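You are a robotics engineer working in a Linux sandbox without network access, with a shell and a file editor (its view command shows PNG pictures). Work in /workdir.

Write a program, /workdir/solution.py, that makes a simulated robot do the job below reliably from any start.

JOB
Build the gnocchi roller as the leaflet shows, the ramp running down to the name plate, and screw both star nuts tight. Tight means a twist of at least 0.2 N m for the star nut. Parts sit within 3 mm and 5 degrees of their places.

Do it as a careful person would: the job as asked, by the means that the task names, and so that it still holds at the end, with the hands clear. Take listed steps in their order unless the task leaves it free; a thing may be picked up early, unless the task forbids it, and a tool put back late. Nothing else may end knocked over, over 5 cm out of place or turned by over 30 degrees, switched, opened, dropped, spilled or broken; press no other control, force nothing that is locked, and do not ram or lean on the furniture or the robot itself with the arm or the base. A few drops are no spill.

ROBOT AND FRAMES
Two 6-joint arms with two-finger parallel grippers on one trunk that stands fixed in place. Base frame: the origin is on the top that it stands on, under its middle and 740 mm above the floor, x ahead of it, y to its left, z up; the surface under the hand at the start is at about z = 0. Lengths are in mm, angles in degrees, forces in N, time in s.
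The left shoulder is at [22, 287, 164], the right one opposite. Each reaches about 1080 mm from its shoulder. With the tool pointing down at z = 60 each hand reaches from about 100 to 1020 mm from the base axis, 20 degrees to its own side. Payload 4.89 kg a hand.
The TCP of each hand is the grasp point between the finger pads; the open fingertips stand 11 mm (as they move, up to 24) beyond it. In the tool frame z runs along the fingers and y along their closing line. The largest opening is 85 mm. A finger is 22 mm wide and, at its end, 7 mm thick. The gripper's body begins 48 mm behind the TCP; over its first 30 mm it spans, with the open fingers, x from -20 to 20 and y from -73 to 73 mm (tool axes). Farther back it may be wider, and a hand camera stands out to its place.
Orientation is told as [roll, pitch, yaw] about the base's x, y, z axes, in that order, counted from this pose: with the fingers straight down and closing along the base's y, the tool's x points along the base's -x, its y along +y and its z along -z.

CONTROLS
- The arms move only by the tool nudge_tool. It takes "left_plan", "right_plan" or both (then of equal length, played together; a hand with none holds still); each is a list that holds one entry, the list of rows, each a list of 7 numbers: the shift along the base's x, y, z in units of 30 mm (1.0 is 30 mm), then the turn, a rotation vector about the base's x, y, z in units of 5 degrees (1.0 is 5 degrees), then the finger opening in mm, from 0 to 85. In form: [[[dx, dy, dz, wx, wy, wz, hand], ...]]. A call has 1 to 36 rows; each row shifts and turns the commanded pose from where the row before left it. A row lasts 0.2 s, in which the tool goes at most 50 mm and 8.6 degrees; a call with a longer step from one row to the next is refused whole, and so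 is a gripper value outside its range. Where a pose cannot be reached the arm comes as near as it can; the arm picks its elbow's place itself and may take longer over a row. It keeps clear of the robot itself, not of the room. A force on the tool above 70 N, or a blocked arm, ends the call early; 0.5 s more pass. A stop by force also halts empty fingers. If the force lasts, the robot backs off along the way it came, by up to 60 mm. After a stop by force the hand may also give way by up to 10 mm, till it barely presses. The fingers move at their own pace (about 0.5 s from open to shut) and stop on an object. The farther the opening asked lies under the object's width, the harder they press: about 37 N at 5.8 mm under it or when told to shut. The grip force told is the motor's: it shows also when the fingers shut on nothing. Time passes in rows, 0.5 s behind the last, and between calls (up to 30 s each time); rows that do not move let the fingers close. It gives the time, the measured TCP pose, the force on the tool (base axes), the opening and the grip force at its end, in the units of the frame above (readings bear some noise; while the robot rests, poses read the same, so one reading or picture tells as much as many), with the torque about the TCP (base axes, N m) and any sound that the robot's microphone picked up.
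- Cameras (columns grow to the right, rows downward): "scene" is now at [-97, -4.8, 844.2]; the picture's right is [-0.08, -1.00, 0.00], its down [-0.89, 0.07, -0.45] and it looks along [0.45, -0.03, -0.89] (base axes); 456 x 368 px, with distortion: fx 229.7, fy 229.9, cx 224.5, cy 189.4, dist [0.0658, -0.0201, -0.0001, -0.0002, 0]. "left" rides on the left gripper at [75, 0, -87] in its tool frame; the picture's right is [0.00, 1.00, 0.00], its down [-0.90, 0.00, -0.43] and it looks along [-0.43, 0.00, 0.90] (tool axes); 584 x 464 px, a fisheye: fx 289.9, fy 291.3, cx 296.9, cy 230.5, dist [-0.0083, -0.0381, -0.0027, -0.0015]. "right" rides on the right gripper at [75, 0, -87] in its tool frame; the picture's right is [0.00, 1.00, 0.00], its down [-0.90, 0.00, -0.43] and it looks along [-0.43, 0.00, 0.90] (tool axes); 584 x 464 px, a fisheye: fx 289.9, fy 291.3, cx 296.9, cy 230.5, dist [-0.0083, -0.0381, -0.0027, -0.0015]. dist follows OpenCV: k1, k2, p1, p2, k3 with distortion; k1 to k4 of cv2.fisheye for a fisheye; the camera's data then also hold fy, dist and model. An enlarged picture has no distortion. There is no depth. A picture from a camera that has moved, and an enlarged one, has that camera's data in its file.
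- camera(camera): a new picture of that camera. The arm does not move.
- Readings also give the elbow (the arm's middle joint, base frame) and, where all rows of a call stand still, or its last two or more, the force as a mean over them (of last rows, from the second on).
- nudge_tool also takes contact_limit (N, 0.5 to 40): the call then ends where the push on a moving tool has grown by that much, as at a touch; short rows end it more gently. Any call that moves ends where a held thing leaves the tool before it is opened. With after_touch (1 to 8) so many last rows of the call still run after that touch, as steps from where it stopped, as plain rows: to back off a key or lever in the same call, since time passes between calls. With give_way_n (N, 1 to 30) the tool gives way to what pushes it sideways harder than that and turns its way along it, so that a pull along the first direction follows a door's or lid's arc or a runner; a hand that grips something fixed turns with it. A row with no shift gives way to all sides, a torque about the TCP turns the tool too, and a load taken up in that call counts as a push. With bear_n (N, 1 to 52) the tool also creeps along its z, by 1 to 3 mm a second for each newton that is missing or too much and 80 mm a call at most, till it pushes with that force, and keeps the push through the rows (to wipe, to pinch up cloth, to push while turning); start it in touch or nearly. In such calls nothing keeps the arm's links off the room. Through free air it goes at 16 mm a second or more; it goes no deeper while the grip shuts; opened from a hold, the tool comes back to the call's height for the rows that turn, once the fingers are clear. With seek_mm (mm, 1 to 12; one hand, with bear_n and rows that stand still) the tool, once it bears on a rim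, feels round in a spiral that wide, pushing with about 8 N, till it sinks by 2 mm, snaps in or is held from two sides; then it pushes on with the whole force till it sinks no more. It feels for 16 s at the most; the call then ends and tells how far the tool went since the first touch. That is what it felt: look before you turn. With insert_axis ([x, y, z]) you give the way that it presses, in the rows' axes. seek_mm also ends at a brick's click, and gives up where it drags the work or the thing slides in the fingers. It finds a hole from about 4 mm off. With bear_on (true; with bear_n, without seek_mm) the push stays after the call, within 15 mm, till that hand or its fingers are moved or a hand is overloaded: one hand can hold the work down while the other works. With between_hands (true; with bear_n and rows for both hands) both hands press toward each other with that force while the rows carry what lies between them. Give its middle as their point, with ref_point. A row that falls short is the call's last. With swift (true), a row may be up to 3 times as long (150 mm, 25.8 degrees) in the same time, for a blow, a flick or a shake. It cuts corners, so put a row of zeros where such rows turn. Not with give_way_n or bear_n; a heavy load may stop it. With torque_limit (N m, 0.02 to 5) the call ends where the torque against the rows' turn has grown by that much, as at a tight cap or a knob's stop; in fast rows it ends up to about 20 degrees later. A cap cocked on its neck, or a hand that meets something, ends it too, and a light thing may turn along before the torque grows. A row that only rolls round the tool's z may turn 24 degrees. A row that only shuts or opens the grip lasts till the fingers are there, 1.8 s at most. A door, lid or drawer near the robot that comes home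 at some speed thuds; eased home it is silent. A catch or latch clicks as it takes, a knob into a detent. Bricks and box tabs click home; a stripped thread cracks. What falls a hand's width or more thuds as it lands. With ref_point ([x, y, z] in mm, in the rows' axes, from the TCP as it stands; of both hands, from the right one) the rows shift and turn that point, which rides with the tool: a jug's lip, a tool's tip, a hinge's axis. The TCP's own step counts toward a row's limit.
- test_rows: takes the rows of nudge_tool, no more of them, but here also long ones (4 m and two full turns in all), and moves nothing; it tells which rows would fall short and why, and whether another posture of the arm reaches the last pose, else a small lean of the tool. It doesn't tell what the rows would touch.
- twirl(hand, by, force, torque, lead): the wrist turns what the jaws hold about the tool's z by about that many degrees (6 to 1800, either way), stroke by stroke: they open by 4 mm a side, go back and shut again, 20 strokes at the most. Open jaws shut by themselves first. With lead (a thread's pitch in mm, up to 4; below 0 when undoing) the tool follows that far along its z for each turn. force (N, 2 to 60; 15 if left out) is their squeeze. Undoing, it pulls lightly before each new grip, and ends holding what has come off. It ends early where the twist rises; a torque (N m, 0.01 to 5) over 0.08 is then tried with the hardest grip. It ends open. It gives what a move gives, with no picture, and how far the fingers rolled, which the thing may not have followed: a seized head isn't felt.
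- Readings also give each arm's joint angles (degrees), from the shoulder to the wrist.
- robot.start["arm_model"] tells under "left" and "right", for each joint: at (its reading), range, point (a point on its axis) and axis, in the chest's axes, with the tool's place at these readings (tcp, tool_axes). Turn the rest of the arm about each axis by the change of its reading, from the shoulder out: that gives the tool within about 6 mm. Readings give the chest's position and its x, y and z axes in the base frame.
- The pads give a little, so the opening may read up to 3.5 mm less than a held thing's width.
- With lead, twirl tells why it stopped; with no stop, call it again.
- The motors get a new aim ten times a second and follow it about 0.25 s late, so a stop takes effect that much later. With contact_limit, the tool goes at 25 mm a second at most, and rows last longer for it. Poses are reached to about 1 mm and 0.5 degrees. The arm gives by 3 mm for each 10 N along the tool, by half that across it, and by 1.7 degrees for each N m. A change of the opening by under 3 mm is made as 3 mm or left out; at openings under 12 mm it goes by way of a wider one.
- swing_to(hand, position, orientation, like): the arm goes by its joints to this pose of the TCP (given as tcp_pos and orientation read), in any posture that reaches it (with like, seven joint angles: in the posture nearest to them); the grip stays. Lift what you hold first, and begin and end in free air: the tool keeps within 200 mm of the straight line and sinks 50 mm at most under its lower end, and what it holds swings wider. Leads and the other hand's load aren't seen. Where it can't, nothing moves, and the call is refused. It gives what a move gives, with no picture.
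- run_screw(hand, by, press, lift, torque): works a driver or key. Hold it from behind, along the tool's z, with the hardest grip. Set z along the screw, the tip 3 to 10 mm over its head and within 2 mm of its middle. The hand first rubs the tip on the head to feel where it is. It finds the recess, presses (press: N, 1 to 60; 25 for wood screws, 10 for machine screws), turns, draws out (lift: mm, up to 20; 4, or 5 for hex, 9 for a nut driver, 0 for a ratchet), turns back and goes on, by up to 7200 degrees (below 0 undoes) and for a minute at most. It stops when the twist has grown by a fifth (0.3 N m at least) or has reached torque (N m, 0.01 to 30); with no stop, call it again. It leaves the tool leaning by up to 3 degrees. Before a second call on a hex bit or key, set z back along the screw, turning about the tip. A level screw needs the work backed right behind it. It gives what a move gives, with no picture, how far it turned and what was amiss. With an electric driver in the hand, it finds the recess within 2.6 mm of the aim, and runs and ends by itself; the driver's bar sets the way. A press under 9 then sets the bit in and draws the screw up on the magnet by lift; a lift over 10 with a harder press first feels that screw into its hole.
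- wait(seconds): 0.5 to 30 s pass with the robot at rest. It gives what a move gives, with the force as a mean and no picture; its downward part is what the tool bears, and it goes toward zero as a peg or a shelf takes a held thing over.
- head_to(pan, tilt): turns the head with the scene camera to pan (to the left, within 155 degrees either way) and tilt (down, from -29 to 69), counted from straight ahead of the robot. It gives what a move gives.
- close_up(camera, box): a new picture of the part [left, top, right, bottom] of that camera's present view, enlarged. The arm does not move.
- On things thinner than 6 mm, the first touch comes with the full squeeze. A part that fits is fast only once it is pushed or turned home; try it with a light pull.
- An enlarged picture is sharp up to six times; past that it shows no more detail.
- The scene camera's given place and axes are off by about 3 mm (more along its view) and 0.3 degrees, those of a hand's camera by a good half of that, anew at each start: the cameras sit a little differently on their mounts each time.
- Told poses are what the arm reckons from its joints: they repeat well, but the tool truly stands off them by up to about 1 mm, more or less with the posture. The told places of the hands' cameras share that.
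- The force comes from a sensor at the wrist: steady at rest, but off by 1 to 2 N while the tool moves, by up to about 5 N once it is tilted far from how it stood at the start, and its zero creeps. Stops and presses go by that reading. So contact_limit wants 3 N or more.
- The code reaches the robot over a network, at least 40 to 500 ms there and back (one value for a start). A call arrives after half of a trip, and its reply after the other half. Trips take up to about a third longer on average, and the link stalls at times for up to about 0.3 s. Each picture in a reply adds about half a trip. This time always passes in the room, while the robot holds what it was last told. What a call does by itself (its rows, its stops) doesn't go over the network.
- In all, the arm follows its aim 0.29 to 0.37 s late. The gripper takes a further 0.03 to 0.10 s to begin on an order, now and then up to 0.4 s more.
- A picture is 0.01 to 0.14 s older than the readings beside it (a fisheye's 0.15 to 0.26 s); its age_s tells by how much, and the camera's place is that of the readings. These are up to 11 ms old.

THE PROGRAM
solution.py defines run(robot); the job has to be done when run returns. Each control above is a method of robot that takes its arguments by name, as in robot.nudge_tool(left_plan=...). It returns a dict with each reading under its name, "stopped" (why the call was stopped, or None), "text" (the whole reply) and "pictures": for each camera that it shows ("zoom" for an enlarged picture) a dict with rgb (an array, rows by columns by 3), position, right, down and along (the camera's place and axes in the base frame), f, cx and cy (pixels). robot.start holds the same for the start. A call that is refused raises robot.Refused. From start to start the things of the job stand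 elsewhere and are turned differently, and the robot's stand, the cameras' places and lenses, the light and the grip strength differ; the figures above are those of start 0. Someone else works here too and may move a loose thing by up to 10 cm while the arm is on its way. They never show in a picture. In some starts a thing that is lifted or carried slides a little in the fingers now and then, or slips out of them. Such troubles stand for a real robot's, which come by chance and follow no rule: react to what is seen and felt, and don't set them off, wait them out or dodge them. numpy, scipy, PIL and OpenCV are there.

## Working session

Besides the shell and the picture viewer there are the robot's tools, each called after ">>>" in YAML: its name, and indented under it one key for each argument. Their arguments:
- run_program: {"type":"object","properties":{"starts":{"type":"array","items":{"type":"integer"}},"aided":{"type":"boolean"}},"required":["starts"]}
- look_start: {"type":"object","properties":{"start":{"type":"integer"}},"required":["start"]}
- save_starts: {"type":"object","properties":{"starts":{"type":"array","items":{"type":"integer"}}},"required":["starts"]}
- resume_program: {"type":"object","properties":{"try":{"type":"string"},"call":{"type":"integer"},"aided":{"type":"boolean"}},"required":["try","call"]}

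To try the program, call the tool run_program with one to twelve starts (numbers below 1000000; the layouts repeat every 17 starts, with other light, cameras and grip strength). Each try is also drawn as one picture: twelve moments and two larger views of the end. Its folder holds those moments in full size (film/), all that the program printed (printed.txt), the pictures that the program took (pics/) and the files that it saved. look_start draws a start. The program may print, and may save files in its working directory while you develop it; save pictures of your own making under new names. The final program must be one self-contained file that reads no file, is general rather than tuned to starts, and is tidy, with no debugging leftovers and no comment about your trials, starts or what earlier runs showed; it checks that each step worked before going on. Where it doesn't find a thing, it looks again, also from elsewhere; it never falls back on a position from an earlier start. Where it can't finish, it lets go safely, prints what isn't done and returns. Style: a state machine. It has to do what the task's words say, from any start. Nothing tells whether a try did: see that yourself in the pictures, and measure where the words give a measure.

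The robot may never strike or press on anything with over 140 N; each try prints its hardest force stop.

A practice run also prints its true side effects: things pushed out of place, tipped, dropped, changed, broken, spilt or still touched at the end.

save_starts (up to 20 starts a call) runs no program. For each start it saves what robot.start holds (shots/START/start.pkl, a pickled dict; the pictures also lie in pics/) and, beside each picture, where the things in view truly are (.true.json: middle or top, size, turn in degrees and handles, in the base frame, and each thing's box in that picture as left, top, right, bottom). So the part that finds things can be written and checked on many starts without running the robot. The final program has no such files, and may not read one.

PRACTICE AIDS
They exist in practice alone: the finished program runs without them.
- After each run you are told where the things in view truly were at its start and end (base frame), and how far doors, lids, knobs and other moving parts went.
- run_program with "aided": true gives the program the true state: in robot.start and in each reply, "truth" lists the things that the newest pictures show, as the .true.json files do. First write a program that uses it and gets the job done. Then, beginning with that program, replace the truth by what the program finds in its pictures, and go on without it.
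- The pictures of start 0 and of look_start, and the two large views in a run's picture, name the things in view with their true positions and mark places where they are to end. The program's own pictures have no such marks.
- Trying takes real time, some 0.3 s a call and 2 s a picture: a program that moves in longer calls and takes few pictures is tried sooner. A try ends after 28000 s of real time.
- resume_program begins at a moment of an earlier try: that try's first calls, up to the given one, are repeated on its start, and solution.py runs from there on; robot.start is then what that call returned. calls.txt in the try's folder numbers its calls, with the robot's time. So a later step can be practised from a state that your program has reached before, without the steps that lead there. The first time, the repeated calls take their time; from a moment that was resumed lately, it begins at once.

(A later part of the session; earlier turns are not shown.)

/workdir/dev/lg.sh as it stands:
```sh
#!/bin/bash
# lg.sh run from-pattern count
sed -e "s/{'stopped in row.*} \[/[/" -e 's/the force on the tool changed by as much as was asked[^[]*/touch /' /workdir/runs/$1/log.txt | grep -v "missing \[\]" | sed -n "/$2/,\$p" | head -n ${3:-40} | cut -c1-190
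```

```bash
cd /workdir && cat src/g_world.py src/e_hand.py
```

```text
# ---------------------------------------------------------------- what stands where

FOUND, SURE, PLAIN = 0.5, 0.66, 0.8
FINE = (2, 1.2, 0.8, 0.6)
UNSEEN = Sighting(None, 0.0, 0.0, 0.0)


class Thing:
    """Its pose is None while it is not known to lie anywhere. Clarity is how well the head last saw it,
    handled how often it has been picked up."""

    def __init__(self, kind, pose=None):
        self.kind, self.shape, self.pose, self.clarity = kind, kind.shape, pose, 0.0
        self.handled = 0

    @property
    def hulls(self):
        return self.shape.hulls.moved(self.pose)

    @property
    def corners(self):
        return apply(self.pose, self.shape.corners)

    @property
    def middle(self):
        return apply(self.pose, self.shape.middle)

    def put(self, pose):
        self.pose = pose if self.pose is None else self.kind.nearest(pose, self.pose)


def merit(sighting):
    return sighting.merit


class Relief:
    """The heights of things over the table, each top widened by a margin or, if that is below 0, narrowed."""

    cell = 2.0

    def __init__(self, hulls, margin, floor=0.0):
        self.size = int(2 * TABLE_REACH / self.cell)
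        self.heights = np.full((self.size, self.size), floor, np.float32)
        for corners in sorted((solid.corners for solid in hulls.solids), key=lambda c: c[:, 2].max()):
            if corners[:, 2].max() < 180:
                cv2.fillConvexPoly(self.heights, cv2.convexHull(self.cells(corners)), float(corners[:, 2].max()))
        width = 2 * round(abs(margin) / self.cell) + 1
        self.heights = (cv2.dilate if margin > 0 else cv2.erode)(self.heights, np.ones((width, width)))

    def cells(self, points):
        cells = (points[..., :2] - TABLE_MIDDLE[:2] + TABLE_REACH) / self.cell + 0.5
        return cells.astype(np.int32).clip(0, self.size - 1)

    def under(self, points):
        cells = self.cells(points)
        return self.heights[cells[..., 1], cells[..., 0]]


class World:
    """The base carries the parts that are mounted; the list of parts holds the loose ones."""

    def __init__(self):
        self.base, self.leaflet = Thing(BASE), Thing(LEAFLET)
        self.boards = [Thing(FRAME_BOARD), Thing(ROLLER_BOARD)]
        self.parts = [Thing(step.kind) for step in STEPS]
        self.mast = Thing(MAST, np.eye(4))

    def standing(self, *without):
        things = [self.base, self.leaflet, *self.boards, *self.parts, self.mast]
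        return [thing for thing in things if thing.pose is not None and thing not in without]

    def loose(self, *without):
        return [part for part in self.standing(*without) if part in self.parts]

    def hulls(self, *without):
        return sum((thing.hulls for thing in self.standing(*without)), Hulls())

    def top(self, *without):
        """The height of the tallest thing but the leaflet."""
        things = self.standing(self.leaflet, self.mast, *without)
        return max([ROD_TOP] + [apply(thing.pose, thing.shape.points)[:, 2].max() for thing in things])

    def in_the_way(self, step):
        """The loose parts of other kinds that lie under a step's part when that is in its place, or in its swing."""
        place, shape = self.base.pose @ step.place, step.kind.shape
        cover = cKDTree(apply(place, shape.points)[:, :2])
        swing = sum((shape.hulls.moved(place @ rot_x(spin)) for spin in step.spins), Hulls())
        others = {part: apply(part.pose, part.shape.points) for part in self.loose() if part.kind is not step.kind}
        return [part for part, points in others.items()
                if cover.query(points[:, :2])[0].min() < 8 or swing.distance(points).min() < 6]

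    def beside(self, thing):
        """The loose parts that lie close against a thing."""
        hulls = thing.hulls
        return [part for part in self.loose(thing) if hulls.distance(apply(part.pose, part.shape.points)).min() < 25]

    def mount(self, part):
        self.parts.remove(part)
        self.base.shape = self.base.shape.carrying(part.shape, inv(self.base.pose) @ part.pose)

    def relief(self, thing):
        """What the thing may lie on; till the boards are found, a part is taken to lie on one."""
        if thing not in self.parts:
            return Relief(Hulls(), 0)
        floor = BOARD_TOP * any(board.pose is None for board in self.boards)
        return Relief(self.hulls(thing, *self.loose()), -4, floor)

    def likely_spots(self, thing, view, middle=TABLE_MIDDLE, reach=TABLE_REACH, count=4):
        """Patches of the thing's colour and size that no known thing accounts for, the nearer to the base first."""
        shape, colour = thing.shape, thing.kind.colour
        coloured = shape.skin_points[shape.skin_colours == colour]
        extent = np.sqrt(np.sort(coloured.var(0))[1:].mean())
        step = float(np.clip(extent / 5, 2.5, 8))
        points = middle * [1, 1, 0] + lattice(reach, reach, step)
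        points[:, 2] = self.relief(thing).under(points) + np.abs(coloured[:, 2]).mean()
        view = view.without([part.corners for part in self.loose(thing)])
        paint = np.float32(view.pick(view.paints[colour], view.project(points)) * view.shows(points))
        for other in self.standing(thing):
            showing = np.flatnonzero(paint > 0.1)
            behind = unit(points[showing] - view.eye) * 250 * (other.kind.colour in (colour, "paper"))
            paint[showing] *= ~other.hulls.hides(points[showing] + behind, view.eye, 3.0)
        if self.base.pose is not None:
            paint /= 1 + (np.linalg.norm(points - self.base.middle, axis=1) / 550) ** 4
        side = int(np.sqrt(len(points)))
        patch, surround = (cv2.GaussianBlur(paint.reshape(side, side), (0, 0), width * extent / step,
                                            borderType=cv2.BORDER_CONSTANT) for width in (0.8, 2.5))
        paint, spots = patch - surround, []
        while len(spots) < count and paint.max() > 0.05:
            row, column = np.unravel_index(paint.argmax(), paint.shape)
            spots.append(points[row * side + column])
            cv2.circle(paint, (int(column), int(row)), int(1.5 * extent / step + 2), 0, -1)
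        return spots

    def search(self, thing, view, spots, rests):
        """The best sighting of a thing near any of these spots, lying in any of these ways."""
        kind, shape = thing.kind, thing.shape
        others, relief = self.hulls(thing), self.relief(thing)
        view = view.without([part.corners for part in self.loose(thing)])
        step = float(np.clip(shape.radius / 18, 2.5, 8))
        feet = np.r_[some(shape.corners, 40), some(shape.skin_points, 60)]
        candidates = []
        for spot, rest in itertools.product(spots, rests):
            upright = rest[2, 2] > 0.999
            period = 360 / sum(like[2, 2] > 0.999 for like in kind.likenesses) if upright else 360
            shifts = spot + lattice(kind.spread, kind.spread, step)
            for yaw in np.arange(0, max(period, 60), np.clip(110 * step / shape.radius, 4, 15)):
                pose = rot_z(yaw) @ rest @ shift(*-kind.key)
                low = apply(pose, feet)
                shifts[:, 2] = (relief.under(low + shifts[:, None]) - low[:, 2]).max(1) - kind.sink * upright
                merits = rate_shifts(shape, pose, shifts, view, others, step)
                candidates.append((merits.max(), shift(*shifts[merits.argmax()]) @ pose, upright))
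        tried, best = [], UNSEEN
        for _, pose, upright in sorted(candidates, key=lambda candidate: -candidate[0])[:120]:
            if len(tried) < 10 and all(kind.apart(pose, other) > 2.5 * step for other in tried):
                tried.append(pose)
                tilt = 0.5 if upright else 6.0
                sighting = fit(shape, pose, view, others, [6, 6, 4 if thing.handled else 1.5, tilt, tilt, 8],
                               reaches=(1.5 * step, step, 2, 1.2, 0.8))
                best = max(best, self.weighed(thing, sighting, view, others), key=merit)
        return best

    def weighed(self, thing, seen, view, others):
        """A part cannot lie inside other things, and its colour tells nothing where it is all round it, too."""
        if thing not in self.parts:
            return seen
        skin = apply(seen.pose, thing.shape.skin_points)
        outline = cv2.convexHull(np.float32(view.project(skin)))[:, 0]
        outline = np.linspace(outline, np.roll(outline, 1, 0), 4, endpoint=False).reshape(-1, 2)
        surround = view.pick(view.paints[thing.kind.colour], 1.4 * outline - 0.4 * outline.mean(0)).mean()
        seen.colour = min(seen.colour, max(0.0, 1.2 - 1.4 * float(surround)))
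        return seen if np.mean(others.distance(skin) < -4) < 0.06 else UNSEEN

    def track(self, thing, view):
        """A sighting of a thing at its last place. Edges that run side by side are easily taken for each
        other, so a fit that leaves doubt is begun again from the likeliest shifts."""
        shape, others, pose, slack = thing.shape, self.hulls(thing), levelled(thing.pose), [4, 4, 0.5, 0.2, 0.2, 2]
        if thing in self.parts:
            tilt = 1.5 if thing.pose[2, 2] > 0.999 else 6.0
            pose, slack = thing.pose, [5, 5, 1.5, tilt, tilt, 5]
        best, shifts = fit(shape, pose, view, others, slack), lattice(12, 12, 1.5)
        for yaw in (0, 1.2, -1.2):
            if best.merit < PLAIN and best.seen > 0.05:
                turned = shift(*thing.middle) @ rot_z(yaw) @ shift(*-thing.middle) @ pose
                merits = rate_shifts(shape, turned, shifts, view, others, 1.5)
                for _ in range(2):
                    start = shifts[merits.argmax()]
                    merits[np.linalg.norm(shifts - start, axis=1) < 3.1] = 0
                    best = max(best, fit(shape, shift(*start) @ turned, view, others, slack, reaches=FINE), key=merit)
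        return best

    def locate(self, thing, view):
        """A sighting of a thing at or near its last place, however it lies."""
        seen, spots = self.track(thing, view), [apply(thing.pose, thing.kind.key)]
        if seen.merit < (0.75 if thing in self.parts else FOUND):
            spots += self.likely_spots(thing, view, spots[0], 45.0, 1) if thing in self.parts else []
            found = self.search(thing, view, spots, thing.kind.rests_to(3))
            seen = found if found.merit > seen.merit + 0.03 else seen
        return self.or_fallen(seen, thing, view, spots) if seen.merit < 0.75 else seen

    def or_fallen(self, seen, thing, view, spots):
        """This sighting, or a clearly better one of a part that has been handled and now lies askew."""
        found = self.search(thing, view, spots, thing.kind.tumbles) if thing.handled else UNSEEN
        return found if found.merit > max(0.6, seen.merit + 0.04) else seen

    def pick_out(self, thing, view, poses, slack):
        """The best sighting of a thing that should be close to one of these poses."""
        others = self.hulls(thing)
        poses = sorted(poses, key=lambda pose: -judge(thing.shape, pose, view, others).merit)
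        return max((fit(thing.shape, pose, view, others, slack) for pose in poses[:3]), key=merit)

    def find(self, thing, view, ranks=2):
        """Searches at the thing's last place and round it, then on the boards, then all over the table."""
        areas = [(board.pose[:3, 3], 200.0, 3) for board in self.boards if board.pose is not None]
        areas = areas * (thing in self.parts) + [(TABLE_MIDDLE, TABLE_REACH, 4)]
        best, rests = UNSEEN, thing.kind.rests_to(ranks)
        if thing.pose is not None:
            best = self.search(thing, view, [apply(thing.pose, thing.kind.key)], rests)
            areas.insert(0, (thing.pose[:3, 3], 140.0 + thing.kind.spread, 2))
        for area in areas:
            if best.merit < SURE:
                best = max(best, self.search(thing, view, self.likely_spots(thing, view, *area), rests), key=merit)
        if best.merit < SURE and thing.handled:
            return self.or_fallen(best, thing, view, self.likely_spots(thing, view, count=2))
        return self.along_card(best.pose, view) if thing is self.leaflet and best.pose is not None else best

    def along_card(self, pose, view):
        """The leaflet faces the work. Its ruled lines pass for its ends: of all shifts along it, the one that
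        explains most wins."""
        others, pose = self.hulls(self.leaflet), pose @ rot_z(180 * (apply(inv(pose), TABLE_MIDDLE)[1] > 0))
        fits = [fit(LEAFLET.shape, levelled(pose @ shift(x)), view, others, [6, 6, 1, 0.3, 0.3, 3], reaches=(9, 5, 2))
                for x in leans(240)]
        best = max(fits, key=lambda sighting: sighting.match ** 2 * sighting.seen)
        return fit(LEAFLET.shape, levelled(best.pose), view, others, [4, 4, 0.5, 0.2, 0.2, 2])

    def find_board(self, board, view):
        """A board is looked for under the first part that it holds."""
        kind, seat = board.kind.seats[0]
        anchor = max([self.search(part, view, [spot], [turn(rotvec(seat))]) for part in self.parts if part.kind is kind
                      for spot in self.likely_spots(part, view, count=5)] + [UNSEEN], key=merit)
        if anchor.merit > FOUND:
            board.pose = levelled(anchor.pose @ inv(seat))
            seen = self.locate(board, view)
            if seen.merit < 0.35:
                seen = self.search(board, view, anchor.pose[:3, 3] + lattice(90, 90, 90), board.kind.rests[0])
            if seen.merit > 0.35:
                board.put(seen.pose)

    def find_landmarks(self, view):
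        for thing in (self.leaflet, self.base):
            if thing.pose is None:
                self.note(thing, self.find(thing, view))
                if thing.pose is not None:
                    self.note(thing, self.track(thing, view))

    def take_stock(self, view, ranks=2):
        """Finds what the view shows of all that has no known place: first on the boards' holders, then anywhere."""
        self.find_landmarks(view)
        for board in self.boards:
            if board.pose is None:
                self.find_board(board, view)
            for (kind, seat), part in itertools.product(board.kind.seats, self.parts):
                if part.kind is kind and part.pose is None and board.pose is not None:
                    self.note(part, self.search(part, view, [apply(board.pose @ seat, kind.key)], kind.rests[0]))
        for part in sorted(self.parts, key=lambda part: -part.shape.radius):
            if part.pose is None:
                self.note(part, self.find(part, view, ranks))

    def note(self, thing, seen):
        if seen.merit > FOUND:
            thing.put(seen.pose)
            thing.clarity = seen.merit

    def review(self, view):
        """Checks all things against the head's view, and searches for those that have moved."""
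        doubtful = []
        for thing in self.standing(self.mast):
            seen = self.track(thing, view)
            if seen.merit < max(0.35, 0.8 * thing.clarity):
                doubtful.append((thing, seen))
            elif np.linalg.norm((apply(seen.pose, thing.shape.corners) - thing.corners)[:, :2], axis=1).max() > 8:
                self.note(thing, seen)
            else:
                thing.clarity = seen.merit
        for thing, seen in doubtful:
            found = self.find(thing, view, ranks=3)
            if found.merit > max(FOUND, seen.merit + 0.1):
                self.note(thing, found)
            elif seen.merit > 0.4 or seen.seen < 0.25:
                thing.clarity = seen.merit
            elif thing not in (self.leaflet, *self.boards):
                thing.pose = None
        self.take_stock(view, ranks=3 if doubtful else 2)


# ---------------------------------------------------------------- moving and looking

ROW_STEP, ROW_ANGLE = 35.0, 7.0
PARKS = {"left": shift(290, 210, 620) @ DOWNWARD, "right": shift(290, -210, 620) @ DOWNWARD}


class Setback(Exception):
    """Something did not go as meant."""


def rows_through(poses, opening):
    return [[*map(float, np.r_[(b[:3, 3] - a[:3, 3]) / 30, rotvec(b @ inv(a)) / 5]), float(opening)]
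            for a, b in zip(poses, poses[1:])]


class Hand:
    """One arm with its gripper and its camera."""

    def __init__(self, body, name):
        self.body, self.name, self.opening = body, name, WIDEST
        start = body.robot.start
        self.arm = Arm(start["arm_model"][name], np.array(start["chest position"]))
        self.read(start)
        self.camera = Camera(body.robot, name)
        self.mount = inv(self.pose) @ camera_pose(self.camera.lens)
        self.trail = []      # the way that it has come through free air since it was parked
        self.shunned = []    # poses at which something has gone wrong in the present step

    def read(self, reply):
        self.pose = shift(*reply[self.name + "_tcp_pos"])
        self.pose[:3, :3] = Rotation.from_euler("xyz", reply[self.name + "_orientation"], degrees=True).as_matrix()
        self.pose = self.pose @ DOWNWARD
        self.gap = reply[self.name + "_finger_gap"]

    @property
    def shape(self):
        return gripper_shape(int(np.clip(round(self.gap), 0, WIDEST)))

    def sweep(self, stops, step=ROW_STEP, step_angle=ROW_ANGLE):
        return np.array([pose for a, b in zip(stops, stops[1:]) for pose in self.arm.sweep(a, b, step, step_angle)[1:]])

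    def follow(self, poses, **options):
        """Takes the tool through these poses, one to a row, and lets it come to rest.
        Returns why it stopped early, or None."""
        for first in range(0, len(poses), 32):
            piece = [*straight(self.pose, poses[first], 45, 8), *poses[first + 1:first + 32]]
            rows = rows_through(piece + piece[-1:] * 2, self.opening)
            reply = self.body.call("nudge_tool", **{self.name + "_plan": [rows]}, **options)
            leaning = re.search(r"leant on something, up to \d\d+", reply["text"])
            stopped = reply["stopped"] or leaning and f"the arm {leaning[0]} N"
            distance, angle = between(self.pose, piece[-1])
            if stopped or distance > 8 or angle > 3:
                return stopped or "the arm fell short"
        return None

    def move(self, target, step=ROW_STEP, **options):
        """A straight move that has to arrive."""
        stopped = self.follow(straight(self.pose, target, step, ROW_ANGLE)[1:], **options)
        if stopped:
            raise Setback(stopped)

    def feel(self, target, force, step=2.5):
        """A slow straight move that ends at a touch. Returns why it stopped early, or None."""
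        return self.follow(straight(self.pose, target, step, ROW_ANGLE)[1:], contact_limit=force)

    def travel(self, stops):
        """A move through free air, by way of these poses."""
        poses = [self.pose, *self.sweep([self.pose, *stops])]
        stopped = self.follow(poses[1:])
        self.trail += poses[:np.argmin([sum(between(pose, self.pose)) for pose in poses])] + [self.pose]
        if stopped:
            raise Setback(stopped)

    def reaches(self, stops):
        """Whether the robot itself says that the hand can go by way of these poses."""
        poses = self.sweep([self.pose, *stops], 200, 45)
        rows = rows_through([self.pose, *poses[::-(len(poses) // 36 + 1)][::-1]], 60)
        try:
            reply = self.body.robot.test_rows(**{self.name + "_plan": [rows]})
        except self.body.robot.Refused:
            return False
        return "short" not in reply["text"]

    def grip(self, opening):
        self.opening = float(np.clip(opening, 0, WIDEST))
        self.follow([self.pose])

    def settle(self, target, within):
        """Closes in on a pose till the measured pose agrees with it."""
        for _ in range(4):
            if max(between(self.pose, target)) > within:
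                self.move(target, step=10)

    def look(self, points, margin=10.0, tiles=1):
        """An enlarged view of the region of these points, made of tiles x tiles pictures."""
        eye = self.pose @ self.mount
        pixels, lens = self.camera.pixels(eye, points), self.camera.lens
        scale = lens["f"] / np.linalg.norm(points - eye[:3, 3], axis=1).mean()
        half = np.clip(np.ptp(pixels, axis=0).max() / 2 + margin * scale, 50, 170)
        centre = np.array([lens["cx"], lens["cy"]])
        middle = ((pixels.min(0) + pixels.max(0)) / 2).clip(centre - 215 + half, centre + 215 - half)
        size = min(half, 1.15 * half / tiles)
        middles = middle + list(itertools.product(np.linspace(size - half, half - size, tiles), repeat=2))
        view = self.camera.zoom(np.c_[middles - size, middles + size])
        view.mask([apply(self.pose, solid.corners) for solid in self.shape.in_view.solids], 1.5)
        return view


class Body:
    """The robot: its two hands and its head."""

    def __init__(self, robot):
        self.robot = robot
        self.hands = [Hand(self, name) for name in HANDS]
        self.camera = Camera(robot, "scene")
        self.eye = None

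    def call(self, control, **arguments):
        reply = getattr(self.robot, control)(**arguments)
        for hand in self.hands:
            hand.read(reply)
        return reply

    def face_table(self):
        self.call("head_to", pan=0, tilt=62)
        self.eye = camera_pose(self.robot.camera(camera="scene")["pictures"]["scene"])

    def survey(self):
        """The head's view of the table."""
        tile = level(rectangle(158, 200), 0)
        tiles = [self.camera.pixels(self.eye, tile + [x, y, 0]) for x in (370, 85, 655) for y in (0, -370, 370)]
        view = self.camera.zoom([np.r_[corners.min(0), corners.max(0)] for corners in tiles])
        for hand in self.hands:
            view.mask([apply(hand.pose, solid.corners) for solid in hand.shape.in_view.solids], 8)
            view.mask([np.r_[a + radius * BALL, b + radius * BALL]
                       for a, b, radius in hand.arm.posture(hand.pose[None])[2]], 10)
        view.mask([solid.corners for solid in MAST.shape.hulls.solids], 8)
        return view
```

```bash
cd /workdir && dev/lg.sh 021_start23 "DROP" 70; cat dev/log.py
```

```text
    DROP ramp row 32 of 43 [431.4 -26.4 189.5]
RECOVER t=112 cpu=54 wall=14:11:28 call~55 ramp
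SURVEY t=116 cpu=54 wall=14:11:35 call~57 ramp
   note ramp [478.0 -17.9 41.3] tilt162 yaw-160 m0.85 moved 213
CHOOSE t=122 cpu=254 wall=14:20:11 call~67 ramp
INSPECT t=122 cpu=257 wall=14:20:14 call~67 ramp
   see d009 ramp d [-3.2 -0.1 4.9 -0.3 0.4 0.2] m0.89 e0.86 c0.95 s1.00
CHOOSE t=162 cpu=261 wall=14:21:32 call~75 ramp
  plan MOVE right c82.9 w 54 open 59 72 lean 18>17 from [474.8 -18.0 46.2] tilt162 yaw-160 to [453.5 -189.7 39.4] tilt163 yaw-90
APPROACH t=162 cpu=264 wall=14:21:42 call~79 ramp
   see d010 ramp d [0.4 -0.6 0.3 0.3 0.3 0.1] m0.89 e0.86 c0.94 s1.00
   see d011 ramp d [0.1 -0.0 -0.0 -0.3 0.1 0.0] m0.91 e0.89 c0.94 s1.00
GRASP t=177 cpu=265 wall=14:21:59 call~84 ramp
  gap 54.1
CARRY t=188 cpu=265 wall=14:22:22 call~91 ramp
SET_DOWN t=196 cpu=265 wall=14:22:42 call~93 ramp
   hold d012 [-0.4 0.4 0.4 0.0 -0.3 0.3] m0.82 e0.82 c0.81 s0.59 gap 54.1
   hold d013 [-0.1 0.0 0.1 -0.3 -0.1 -0.2] m0.88 e0.88 c0.88 s0.59 gap 54.1
    ! nudge_tool row 11 (right hand): touch  [447.1 -190.4 40.6] F [1.4 -0.5 -0.4] T [0.11, 0.09, 0.0] gap 54.1
    feel short by [0.6 -0.3 5.9]
RELEASE t=204 cpu=266 wall=14:23:09 call~97 ramp
VERIFY t=209 cpu=266 wall=14:23:19 call~99 ramp
   see d014 ramp d [-0.3 0.1 -0.5 -0.1 -0.5 0.0] m0.89 e0.88 c0.93 s1.00
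CHOOSE t=209 cpu=270 wall=14:23:25 call~100 ramp
CHOOSE t=221 cpu=273 wall=14:23:48 call~103 ramp
  plan MOVE right c102.5 w 54 open 72 72 lean 1>2 from [453.8 -189.9 38.8] tilt164 yaw-90 to [461.0 -189.2 39.4] tilt163 yaw-90
APPROACH t=221 cpu=277 wall=14:23:58 call~107 ramp
   see d015 ramp d [0.3 -0.2 -0.7 0.4 -0.3 -0.1] m0.89 e0.86 c0.95 s1.00
   see d016 ramp d [0.1 0.0 0.2 -0.3 0.1 0.0] m0.89 e0.88 c0.93 s1.00
GRASP t=239 cpu=289 wall=14:24:44 call~112 ramp
  gap 54.1
CARRY t=255 cpu=289 wall=14:25:09 call~119 ramp
SET_DOWN t=259 cpu=289 wall=14:25:20 call~121 ramp
   hold d017 [-0.1 0.3 -0.9 -0.1 0.2 0.0] m0.75 e0.83 c0.58 s0.75 gap 54.1
   hold d018 [-0.0 0.4 -0.0 -0.1 -0.2 -0.0] m0.83 e0.88 c0.72 s0.71 gap 54.1
    ! nudge_tool row 11 (right hand): touch  [451.3 -189.2 41.2] F [0.0 0.2 -1.3] T [-0.02, -0.01, 0.02] gap 54.1
    feel short by [-0.0 0.5 6.5]
RELEASE t=269 cpu=289 wall=14:25:49 call~126 ramp
VERIFY t=274 cpu=289 wall=14:26:01 call~128 ramp
   see d019 ramp d [-0.3 -0.4 -1.6 0.4 -0.8 0.0] m0.88 e0.88 c0.89 s1.00
CHOOSE t=274 cpu=290 wall=14:26:03 call~129 ramp
CHOOSE t=282 cpu=293 wall=14:26:21 call~132 ramp
  plan MOVE right c126.4 w 54 open 72 72 lean 1>2 from [460.7 -189.1 38.2] tilt164 yaw-90 to [453.9 -189.3 39.4] tilt163 yaw-90
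APPROACH t=282 cpu=295 wall=14:26:31 call~136 ramp
   see d020 ramp d [-0.3 -0.2 -0.2 0.3 -0.3 -0.1] m0.89 e0.87 c0.95 s1.00
   see d021 ramp d [0.2 -0.1 0.3 -0.4 0.2 0.0] m0.89 e0.87 c0.93 s1.00
GRASP t=296 cpu=301 wall=14:27:00 call~141 ramp
  gap 54.1
CARRY t=304 cpu=301 wall=14:27:18 call~145 ramp
SET_DOWN t=308 cpu=301 wall=14:27:30 call~147 ramp
   hold d022 [-0.1 0.6 -0.5 -0.2 0.2 0.0] m0.74 e0.82 c0.57 s0.68 gap 54.1
   hold d023 [0.1 -0.1 -0.0 0.3 0.1 -0.1] m0.83 e0.88 c0.70 s0.69 gap 54.1
    ! nudge_tool row 11 (right hand): touch  [444.3 -190.3 39.4] F [-1.0 -0.1 0.0] T [0.05, -0.12, 0.02] gap 54.1
    feel short by [0.6 -0.5 5.5]
RELEASE t=317 cpu=302 wall=14:28:00 call~151 ramp
VERIFY t=322 cpu=302 wall=14:28:09 call~153 ramp
   see d024 ramp d [-0.3 0.1 -0.6 0.1 -0.5 0.0] m0.88 e0.88 c0.88 s1.00
CHOOSE t=322 cpu=303 wall=14:28:10 call~154 ramp
CHOOSE t=330 cpu=305 wall=14:28:28 call~157 ramp
  plan MOVE right c150.3 w 54 open 72 72 lean 1>2 from [454.2 -189.7 38.4] tilt164 yaw-90 to [454.1 -189.2 39.4] tilt163 yaw-90
APPROACH t=330 cpu=308 wall=14:28:37 call~161 ramp
   see d025 ramp d [-0.1 -0.2 -0.2 0.5 -0.2 -0.1] m0.89 e0.86 c0.95 s1.00
   see d026 ramp d [-0.1 0.0 0.1 -0.4 0.2 0.0] m0.89 e0.88 c0.93 s1.00
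GRASP t=344 cpu=313 wall=14:29:06 call~166 ramp
  gap 54.1
CARRY t=354 cpu=313 wall=14:29:26 call~171 ramp
SET_DOWN t=358 cpu=313 wall=14:29:41 call~173 ramp
   hold d027 [-0.0 0.6 -1.1 -0.4 0.2 -0.1] m0.75 e0.83 c0.56 s0.69 gap 54.1
   hold d028 [-0.1 -0.1 0.2 0.2 -0.1 -0.0] m0.82 e0.87 c0.71 s0.71 gap 54.1
    ! nudge_tool row 10 (right hand): touch  [444.8 -189.6 40.8] F [-0.5 -0.2 0.9] T [0.07, -0.16, 0.02] gap 54.1


import traceback, time as _time, os
_L=open('log.txt','w',buffering=1); _J=[None]; _T=[0.0]; _N=[0]; _TRUTH={}
def log(*a): print(*a,file=_L)
def f1(v): return '['+' '.join('%.1f'%x for x in np.ravel(v))+']'
def ps(p): return 'None' if p is None else '%s tilt%.0f yaw%.0f'%(f1(p[:3,3]),angle_between(p[:3,2],UP),heading(p[:2,0]))
def shot(tag,view,items,others=Hulls()):
    _N[0]+=1; cv2.imwrite('d%03d_%s.jpg'%(_N[0],tag.replace(' ','')),draw(view,items,others),[1,88]); return 'd%03d'%_N[0]
def wrapm(cls,name):
    def deco(f):
        old=getattr(cls,name); setattr(cls,name,lambda self,*a,**k: f(old,self,*a,**k))
    return deco
@wrapm(Body,'call')
def _(old,s,control,**k):
    r=old(s,control,**k); _T[0]=r['time']
    extra={a:b for a,b in r.items() if not a.startswith(('left_','right_','chest','head')) and a not in('text','truth','pictures','time','stopped') and 'joints allow' not in a and not a.startswith('stopped')}
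    if r['stopped'] or extra:
        h=_J[0].hand
        log('    !',control,(r['stopped'] or '').replace('the force on the tool changed by as much as was asked','touch').replace('stopped in ','').split(';')[0][:90],extra or '',*((f1(h.pose[:3,3]),'F',f1(r[h.name+'_wrist_force']),'T',r[h.name+'_torque'],'gap',h.gap) if h else ()))
    return r
for _s in State:
    if _s.value:
        def _mk(s):
            @wrapm(Job,s.value)
            def _(old,j):
                _J[0]=j; log('%s t=%.0f cpu=%.0f wall=%s call~%d %s'%(s.name,_T[0],_time.process_time(),_time.strftime('%H:%M:%S'),_C[0],j.steps[0].name if j.steps else ''))
                pickle.dump(snapshot(j,s),open('snap%04d.pkl'%_C[0],'wb'))
                try: return old(j)
                except Setback as e: log('  SETBACK',e); raise
                except Exception: log(traceback.format_exc()); raise
                finally:
                    if s.name=='CALIBRATE': log('  corr',*[f1(untwist(c.correction)*[1,1,1,10,10,10]) for c in(j.body.camera,*[h.camera for h in j.body.hands])],'base',ps(j.world.base.pose))
                    if s.name=='GRASP': log('  gap',j.hand.gap)
        _mk(_s)
_C=[0]; _M=[]; _S=[None]; _RESUME=None; _HOOK=None
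class Counting:
    def __init__(s,robot,start): s.r,s.start,s.Refused=robot,start,robot.Refused
    def __getattr__(s,n):
        def call(**k):
            _C[0]+=1; return getattr(s.r,n)(**k)
        return call
def snapshot(j,state):
    w=j.world; p=j.plan; ix=lambda t: w.parts.index(t) if t in w.parts else None
    return dict(things=[(t.kind.name,t.pose,t.clarity) for t in(w.base,w.leaflet,*w.boards,*w.parts)],handled=[t.handled for t in w.parts],mounted=list(_M),steps=len(j.steps),
        cams=[(c.correction,c.table_tint) for c in(j.body.camera,*[h.camera for h in j.body.hands])],hands=[(h.pose,h.gap,h.opening) for h in j.body.hands],eye=j.body.eye,trails=[(h.trail,h.shunned) for h in j.body.hands],
        hand=j.hand and j.hand.name,part=ix(j.part),plan=p and (p.cost,p.hand.name,ix(p.part),tuple(p.grasp),p.place,p.opening,p.release),purpose=j.purpose.name,state=state.name,call=_C[0],start=_S[0],
        plain={k:v for k,v in vars(j).items() if k not in('robot','body','world','steps','hand','part','plan','purpose','start')},hold=j.hold)
def restore(robot,s):
    st=dict(s['start']); st['pictures']={k:dict(p,rgb=np.zeros(p['rgb'],np.uint8)) for k,p in st['pictures'].items()}
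    j=Job(Counting(robot,st)); w=j.world; KN={k.name:k for k in globals().values() if isinstance(k,Kind)}; _C[0]=s['call']; _S[0]=s['start']
    w.parts=[Thing(KN[n]) for n,p,c in s['things'][4:]]
    for t,(n,p,c) in zip((w.base,w.leaflet,*w.boards,*w.parts),s['things']): t.pose,t.clarity=p,c
    for t,h in zip(w.parts,s['handled']): t.handled=h
    for n,p in s['mounted']: w.base.shape=w.base.shape.carrying(KN[n].shape,p); _M.append((n,p))
    j.steps=STEPS[len(STEPS)-s['steps']:]; H={h.name:h for h in j.body.hands}
    for c,(a,b) in zip((j.body.camera,*[h.camera for h in j.body.hands]),s['cams']): c.correction,c.table_tint=a,b
    for h,(a,b,c) in zip(j.body.hands,s['hands']): h.pose,h.gap,h.opening=a,b,c
    for h,t in zip(j.body.hands,s.get("trails",())): h.trail,h.shunned=t
    j.body.eye=s['eye']; j.hand=H.get(s['hand']); j.part=None if s['part'] is None else w.parts[s['part']]; j.purpose=Purpose[s['purpose']]; vars(j).update(s['plain'])
    p=s['plan']
    if p: j.plan=Plan(p[0],H[p[1]],None if p[2] is None else w.parts[p[2]],Grasp(*(p[3]+(85.0,))[:6]),*p[4:])
    return j
def run(robot):
    if _RESUME:
        import base64,zlib
        s=pickle.loads(zlib.decompress(base64.b64decode(_RESUME))); j=restore(robot,s); first=[State[s['state']]]; real=j.start
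        if _HOOK: first[0]=_HOOK(j) or first[0]
        j.start=lambda: first.pop() if first else real()
        return j.run()
    _S[0]={k:v for k,v in robot.start.items() if k!='pictures'}; _S[0]['pictures']={k:dict(p,rgb=p['rgb'].shape) for k,p in robot.start['pictures'].items()}
    Job(Counting(robot,robot.start)).run()
@wrapm(World,'mount')
def _(old,w,t):
    _M.append((t.kind.name,inv(w.base.pose)@t.pose)); old(w,t)
@wrapm(Job,'adopt')
def _(old,j,p,pu):
    old(j,p,pu); G=p.part.pose@p.grasp.pose; T=p.place@p.grasp.pose
    log('  plan',pu.name,p.hand.name,'c%.1f'%p.cost,'w',p.grasp.width,'open',p.opening,p.release,'lean %.0f>%.0f'%(angle_between(G[:3,2],-UP),angle_between(T[:3,2],-UP)),'from',ps(p.part.pose),'to',ps(p.place))
_V=[None]
@wrapm(Camera,'zoom')
def _(old,c,boxes):
    _V[0]=old(c,boxes); return _V[0]
def scene_shot(w,v,tag):
    n=shot(tag,v,[(t.shape,t.pose,'%s %.2f'%(t.kind.name,t.clarity)) for t in w.standing(w.mast)])
    log('  ',n,'missing',[t.kind.name for t in(w.base,w.leaflet,*w.boards,*w.parts) if t.pose is None])
@wrapm(World,'take_stock')
def _(old,w,v,**k):
    old(w,v,**k); scene_shot(w,v,'stock')
@wrapm(World,'note')
def _(old,w,t,s):
    if s.pose is not None and(t.pose is None or t.kind.apart(t.pose,s.pose)>6): log('   note',t.kind.name,ps(s.pose),'m%.2f'%s.merit,'' if t.pose is None else 'moved %.0f'%t.kind.apart(t.pose,s.pose))
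    old(w,t,s)
@wrapm(Job,'expect')
def _(old,j,t,v,*a):
    p=t.pose
    try: old(j,t,v,*a)
    finally:
        o=j.world.hulls(t); s=judge(t.shape,t.pose,v,o)
        log('   see',shot('see'+t.kind.name[:5],v,[(t.shape,t.pose)],o),t.kind.name,'d',f1(np.r_[(t.pose-p)[:3,3],rotvec(t.pose@inv(p))]),'m%.2f e%.2f c%.2f s%.2f'%(s.merit,s.edges,s.colour,s.seen))
@wrapm(Job,'measure_hold')
def _(old,j,v):
    h=j.hold; old(j,v); s=judge(j.part.shape,j.part.pose,v,Hulls()); m=j.part.shape.middle
    log('   hold',shot('hold',v,[(j.part.shape,j.part.pose)]),f1(np.r_[apply(j.hold,m)-apply(h,m),rotvec(j.hold@inv(h))]),'m%.2f e%.2f c%.2f s%.2f'%(s.merit,s.edges,s.colour,s.seen),'gap',j.hand.gap)
@wrapm(Job,'sight_seat')
def _(old,j):
    b=j.world.base; p=b.pose; g=old(j); o=j.world.hulls(b); s=judge(b.shape,b.pose,_V[0],o)
    log('   base',shot('base',_V[0],[(b.shape,b.pose)],o),f1(untwist(inv(p)@b.pose)),'m%.2f s%.2f'%(s.merit,s.seen),'to go',f1(np.r_[(g-j.hand.pose)[:3,3],rotvec(g@inv(j.hand.pose))])); j._goal=g
    return g
@wrapm(Job,'sight_seated')
def _(old,j):
    b=j.world.base; p=b.pose; r=old(j); o=j.world.hulls(j.part); s=judge(j.part.shape,j.part.pose,_V[0],o)
    log('   seated',shot('seated',_V[0],[(j.part.shape,j.part.pose)],o),r,'off',f1(j.offset(j.part)),'m%.2f s%.2f'%(s.merit,s.seen),'base',f1(untwist(inv(p)@b.pose)))
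    return r
@wrapm(Hand,'feel')
def _(old,h,target,force,**k):
    r=old(h,target,force,**k)
    if r: log('    feel short by',f1((h.pose-target)[:3,3]))
    return r
@wrapm(Hand,'reaches')
def _(old,h,stops):
    r=old(h,stops)
    if not r: log('    unreachable',h.name,ps(stops[-1]))
    return r
```

```bash
cd /workdir && cat src/b_shapes.py && diff /tmp/src_019/f_kinds.py src/f_kinds.py; cat dev/t_plan.py; cat dev/snap.py
```

```text
# ---------------------------------------------------------------- the things of the job

ALONG_X = rot_y(90)
SIDEWAYS = np.array([[0, 0, 1, 0], [1, 0, 0, 0], [0, 1, 0, 0], [0, 0, 0, 1.0]])
BOARD_TOP, BASE_TOP, ROD_TOP = 16.0, 20.0, 121.0
ROD_X, ROD_Y, SLOT_Y = 49.0, 15.0, 18.5


def base_shape():
    """The name plate is on the side toward -y."""
    shape = Shape()
    shape.prism(rectangle(80, 75), 0, BASE_TOP, "teal")
    for y in (5, -45):
        shape.bore(4.75, 0, y, BASE_TOP)
    rods = [shift(side * ROD_X, ROD_Y) for side in (-1, 1)]
    for place in rods:
        shape.cone(3, 3, BASE_TOP, 106, "steel", place, rims=(False, True))
        shape.cone(3, 3, 106, ROD_TOP - 1, "steel", place, rims=(False, False))
        shape.cone(3, 2, ROD_TOP - 1, ROD_TOP, "steel", place, rims=(False, True))
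    shape.emphasis = 0.2
    for place, x in itertools.product(rods, (-11, 11)):
        shape.prism(rectangle(2, 34) + [x, 0], BASE_TOP, BASE_TOP + 3, "teal", place, rims=(False, True))
    return shape.finish()


def ramp_shape():
    """The low end is toward -y; the pegs hang under z = 0."""
    shape = Shape()
    shape.prism(np.array([(-55, 0), (55, 0), (55, 36), (39, 36), (-55, 8.0)]), -27, 27, "wood", SIDEWAYS)
    for y in (-25, 25):
        shape.cone(4, 4, -12, 0, "steel", shift(y=y), rims=(True, False))
    return shape.finish()


def frame_shape():
    shape = Shape()
    near, far = SLOT_Y - 5.6, SLOT_Y + 5.6
    half = [(45, 0), (38, 85), (far + 2.3, 85), (far, 81), (far, 60), (near, 60), (near, 81), (near - 2.3, 85)]
    outline = np.array(half + [(-y, z) for y, z in half[::-1]], float)
    shape.prism(outline, -8, 8, "cream", SIDEWAYS, solid=False)
    shape.core(np.array([(-45, 0), (45, 0), (40, 60), (-40, 60.0)]), -8, 8, "cream", SIDEWAYS)
    shape.core(np.r_[[(-near, 59), (near, 59)], outline[6:10]], -8, 8, "cream", SIDEWAYS)
    for place in (SIDEWAYS, rot_z(180) @ SIDEWAYS):
        shape.core(np.r_[[(far, 59), (40, 59)], outline[1:4]], -8, 8, "cream", place)
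    shape.bore(3.75, 0, 0, 85)
    return shape.finish()


def roller_shape(crank):
    """The axle runs along x; a crank sits at its +x end and hangs toward -z."""
    shape = Shape()
    shape.cone(17.8, 17.8, -39, 39, "wood", ALONG_X)
    for place, end in ((ALONG_X, 88 if crank else 81), (rot_z(180) @ ALONG_X, 81)):
        shape.cone(5, 5, 39, 60.6, "steel", place, rims=(False, False))
        shape.cone(8.9, 8.9, 60.6, end, "steel", place)
    if crank:
        shape.prism(rectangle(6, 29) + [0, -22.6], 88, 93, "steel", SIDEWAYS)
        place = shift(z=-45.2) @ ALONG_X
        shape.cone(6, 8, 94, 99, "red", place, rims=(False, False))
        shape.cone(8, 8, 99, 128, "red", place, rims=(False, False))
        shape.cone(8, 5.5, 128, 132, "red", place, rims=(False, True))
    return shape.finish()


def hopper_shape():
    shape = Shape()
    for low, high, outer in ((0, 5, rectangle(63.9, 27.9)), (5, 34, rectangle(25.4, 18.4))):
        inner = rectangle(22, 15)
        shape.prism(outer, low, high, "teal", solid=False)
        for i in range(4):
            shape.core(np.array([outer[i - 1], outer[i], inner[i], inner[i - 1]]), low, high, "teal")
    for z in (0, 34):
        shape.loop(level(rectangle(22, 15), z))
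    for x, z in itertools.product((-ROD_X, ROD_X), (0, 5)):
        shape.bore(4.5, x, 0, z)
    return shape.finish()


def nut_shape():
    shape = Shape()
    shape.cone(7.5, 7.5, 0, 28, "steel", rims=(True, False))
    ring = circle(1, 36)
    star = ring * (12.48 + 0.98 * np.cos(6 * np.arctan2(ring[:, 1], ring[:, 0])))[:, None]
    shape.prism(star, 28, 42, "black", smooth=True, solid=False)
    shape.core(circle(11.6), 28, 42, "black")
    return shape.finish(spacing=1.0, skin_spacing=2.5)


def pusher_shape():
    shape = Shape()
    shape.loft(level(rectangle(19.5, 12), 0), level(rectangle(21, 14), 3.2), "brown")
    shape.prism(rectangle(21, 14), 3.2, 29, "brown", rims=(False, False))
    shape.prism(rectangle(27, 19.8), 29, 33.8, "brown")
    shape.cone(7.6, 7.6, 33.8, 40.6, "brown", rims=(True, False))
    shape.lathe([(7.6, 40.6), (12.2, 47), (11.7, 57.1), (9.2, 60.5)], "brown")
    return shape.finish(skin_spacing=3.0)


def board_shape(pegs=()):
    shape = Shape()
    shape.prism(rectangle(110, 135), 0, BOARD_TOP, "board")
    for x, y in pegs:
        shape.core(circle(3, 8) + [x, y], BOARD_TOP, 38, "board")
    return shape.finish(spacing=4.0, skin_spacing=10.0)


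def leaflet_shape():
    """A card that leans toward +y on a foot with two struts."""
    shape = Shape()
    shape.prism(np.array([(-97, 3), (-93, 1), (59, 262), (55, 265.0)]), -210, 210, "paper", SIDEWAYS)
    shape.prism(rectangle(210, 95) + [0, 3], 0, 4, "paper", rims=(False, True))
    for x in (-126, 126):
        shape.core(np.array([(-88, 4), (88, 4), (20, 190.0)]), x - 2, x + 2, "paper", SIDEWAYS)
    return shape.finish(spacing=6.0, skin_spacing=12.0)


def mast_shape():
    shape = Shape()
    shape.cone(52, 52, 0, 20, "black")
    shape.prism(rectangle(45, 26) + [22, 0], 20, 200, "black")
    shape.loft(level(circle(24, 12), 150), level(circle(24, 12) - [140, 0], 760), "black", smooth=True)
    return shape.finish(spacing=15.0, skin_spacing=15.0)
5c5
< Grasp = collections.namedtuple("Grasp", "pose point width cost final")
---
> Grasp = collections.namedtuple("Grasp", "pose point width cost final widest")
8c8
< def grasps(point, closing, approach, width, depth, leans, cost=0.0, final=True):
---
> def grasps(point, closing, approach, width, depth, leans, cost=0.0, final=True, widest=WIDEST):
10c10,11
<     along `approach`, leant about the closing line. Only final grasps are used to set the part in."""
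---
>     along `approach`, leant about the closing line. Only final grasps are used to set the part in.
>     The fingers have room to open to `widest`."""
18c19
<         found.append(Grasp(pose, np.array(point, float), width, cost, final))
---
>         found.append(Grasp(pose, np.array(point, float), width, cost, final, widest))
117c118
<             grasps=grasps((0, 6, 15), X, -UP, 54, 6, leans(45))
---
>             grasps=grasps((0, 6, 15), X, -UP, 54, 6, range(-30, 46, 15))
119c120,122
<             + grasps((0, 6, 15), X, UP, 54, 6, leans(120), final=False)
---
>             + grasps((0, 6, 15), X, UP, 54, 6, leans(45), final=False)
>             + grasps((0, 28, 17), X, -Y, 54, 4, leans(30), final=False)
>             + grasps((0, -16, 10), X, Y, 54, 3, leans(30), final=False)
127,128c130,132
<              + grasps((5, 0, 75), Y, -X, 25.8, 2.5, [0], cost=2, final=False)
<              + grasps((-5, 0, 75), Y, X, 25.8, 2.5, [0], cost=2, final=False)
---
>              + grasps((0, 0, 72), Y, -UP, 78.2, -2, both_ways(65, 75, 90, 105, 115), cost=3, final=False)
>              + grasps((5, 0, 75), Y, -X, 25.8, 2.5, [0], cost=2, final=False, widest=30)
>              + grasps((-5, 0, 75), Y, X, 25.8, 2.5, [0], cost=2, final=False, widest=30)
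140c144
<               + grasps((43, 0, 2.5), X, UP, 41.9, 4, leans(45), cost=2, final=False))
---
>               + grasps((43, 0, 2.5), X, UP, 41.9, 4, leans(30), cost=2, final=False))
exec(open('/workdir/dev/common.py').read())
TR=pickle.load(open('/workdir/dev/layouts.pkl','rb'))
class Stub:
    class Refused(Exception): pass
    def __init__(s,n): s.start=pickle.load(open('/workdir/shots/%s/start.pkl'%n,'rb'))
    def test_rows(s,**k):
        rows=np.array(list(k.values())[0][0]); s.most=max(getattr(s,'most',0),len(rows)); return {'text':'every row is in reach'}
def setup(d):
    j=Job(Stub(d.split('start')[1])); w=j.world; j.calibrated=True
    for h in j.body.hands: h.pose=PARKS[h.name]
    for n,p in TR[d]:
        t=next(t for t in [w.base,w.leaflet,*w.boards,*w.parts] if t.kind is KIND[n] and t.pose is None); t.pose=p
    return j,w
lean=lambda T: round(angle_between(T[:3,2],-UP))
if __name__=='__main__':
  for d in sorted(TR):
    if len(sys.argv)>1 and d.split('start')[1] not in sys.argv[1:]: continue
    j,w=setup(d); print('==',d[-7:]); tries=0
    while j.steps:
        t0=time.time()
        p,pu=j.best_plan(j.body.hands,*j.tasks()); final=pu is Purpose.MOUNT
        if not p or tries>3:
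            print('  !! no plan',j.step.name,[(c.pose[:3,3],angle_between(c.pose[:3,2],UP)) for c in j.candidates()]); c=j.candidates()[0]; c.pose=w.base.pose@j.step.place; w.mount(c); j.steps.pop(0); tries=0; continue
        r=Room(w,p.hand,p.part,1.0); G=p.part.pose@p.grasp.pose; T=p.place@p.grasp.pose; ag,roll=r.arm_gaps(np.array([G,T])); ag=np.minimum(ag,r.arm_gaps(backed(np.array([G,T]),50))[0])
        rt=r.route(G,T,inv(p.grasp.pose))
        print('  %-8s %s %s c%.1f lean %d>%d open %d/%d fc %.1f/%.1f arm %d/%d roll %d>%d z%s %.1fs'%(p.part.kind.name[:8],pu.name[:2],p.hand.name[0],p.cost-DETOURS[pu]*(1+p.part.handled),lean(G),lean(T),p.opening-p.grasp.width,p.release-p.grasp.width,r.fingers(G,p.grasp.width).cost,r.fingers(T,p.grasp.width).cost,*ag.clip(-99,99),*roll,[int(q[2,3]-G[2,3]) for q in rt[:-1:2]],time.time()-t0),flush=True)
        p.part.pose=p.place; tries+=1; p.part.handled+=1
        if pu is Purpose.LAY and p.part.kind is NUT and abs(p.place[2,2])<0.01: p.part.pose=lifted(p.place@shift(z=28)@rot_x(-11)@shift(z=-28),0)
        if final: w.mount(p.part); j.steps.pop(0); tries=0
exec(open('/workdir/dev/common.py').read())
_src=open('/workdir/dev/log.py').read()
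exec(_src[_src.index('_C=[0]'):_src.index('def run(robot)')])
def f1(v): return '['+' '.join('%.1f'%x for x in np.ravel(v))+']'
def ps(p): return 'None' if p is None else '%s tilt%.0f yaw%.0f'%(f1(p[:3,3]),angle_between(p[:3,2],UP),heading(p[:2,0]))
class Stub:
    class Refused(Exception): pass
    def test_rows(s,**k): return {'text':'ok'}
def job(run,call):
    s=pickle.load(open('/workdir/runs/%s/snap%04d.pkl'%(run,call),'rb')); _M.clear(); return restore(Stub(),s),s
def calls(run): return sorted(int(f[-8:-4]) for f in glob.glob('/workdir/runs/%s/snap*.pkl'%run))
def link_gaps(j,hand,pose):
    out=[]
    for k,(a,b,r) in enumerate(hand.arm.posture(pose[None])[2]):
        c=a[0]+np.linspace(0,1,40)[:,None]*(b-a)[0]
        for t in j.world.standing():
            P=apply(t.pose,t.shape.points); d=cKDTree(P).query(c); i=d[0].argmin(); out.append((round(d[0][i]-r,1),k,t.kind.name,'%.2f'%(i/39),f1(P[d[1][i]])))
    return sorted(out)
def zooms(run):
    d='/workdir/runs/'+run; cs=[int(l.split()[0]) for l in open(d+'/calls.txt') if 'close_up' in l]
    fs=sorted(glob.glob(d+'/pics/*zoom.json'),key=lambda f:int(os.path.basename(f).split('_')[0])); assert len(cs)==len(fs),(len(cs),len(fs))
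    return dict(zip(cs,fs))
def pic(f):
    p=json.load(open(f)); p['rgb']=cv2.imread(f[:-4]+'png')[:,:,::-1].copy(); return p
def hand_view(j,files,hand=None):
    h=hand or j.hand; v=View([pic(f) for f in files],h.camera); h.pose=v.told@inv(h.mount)
    v.mask([apply(h.pose,x.corners) for x in h.shape.in_view.solids],1.5); return v
def holds(run,kinds=None):
    """(job, view, call) for each picture taken of a held part"""
    Z=zooms(run); C=calls(run)
    for a,b in zip(C,C[1:]):
        s=pickle.load(open('/workdir/runs/%s/snap%04d.pkl'%(run,a),'rb'))
        if s['state'] in('INSERT','SET_DOWN'):
            j,s=job(run,a)
            if kinds and j.part.kind not in kinds: continue
            for c in Z:
                if a<c<=b and not(c-1 in Z): yield j,hand_view(j,[Z[c]]),c
def show(ims,cols=3,name='a',size=500):
    ims=[cv2.resize(i,(size,size)) for i in ims]; ims+=[ims[0]*0]*(-len(ims)%cols)
    cv2.imwrite('/workdir/view/%s.png'%name,np.vstack([np.hstack(ims[i:i+cols]) for i in range(0,len(ims),cols)]))
```

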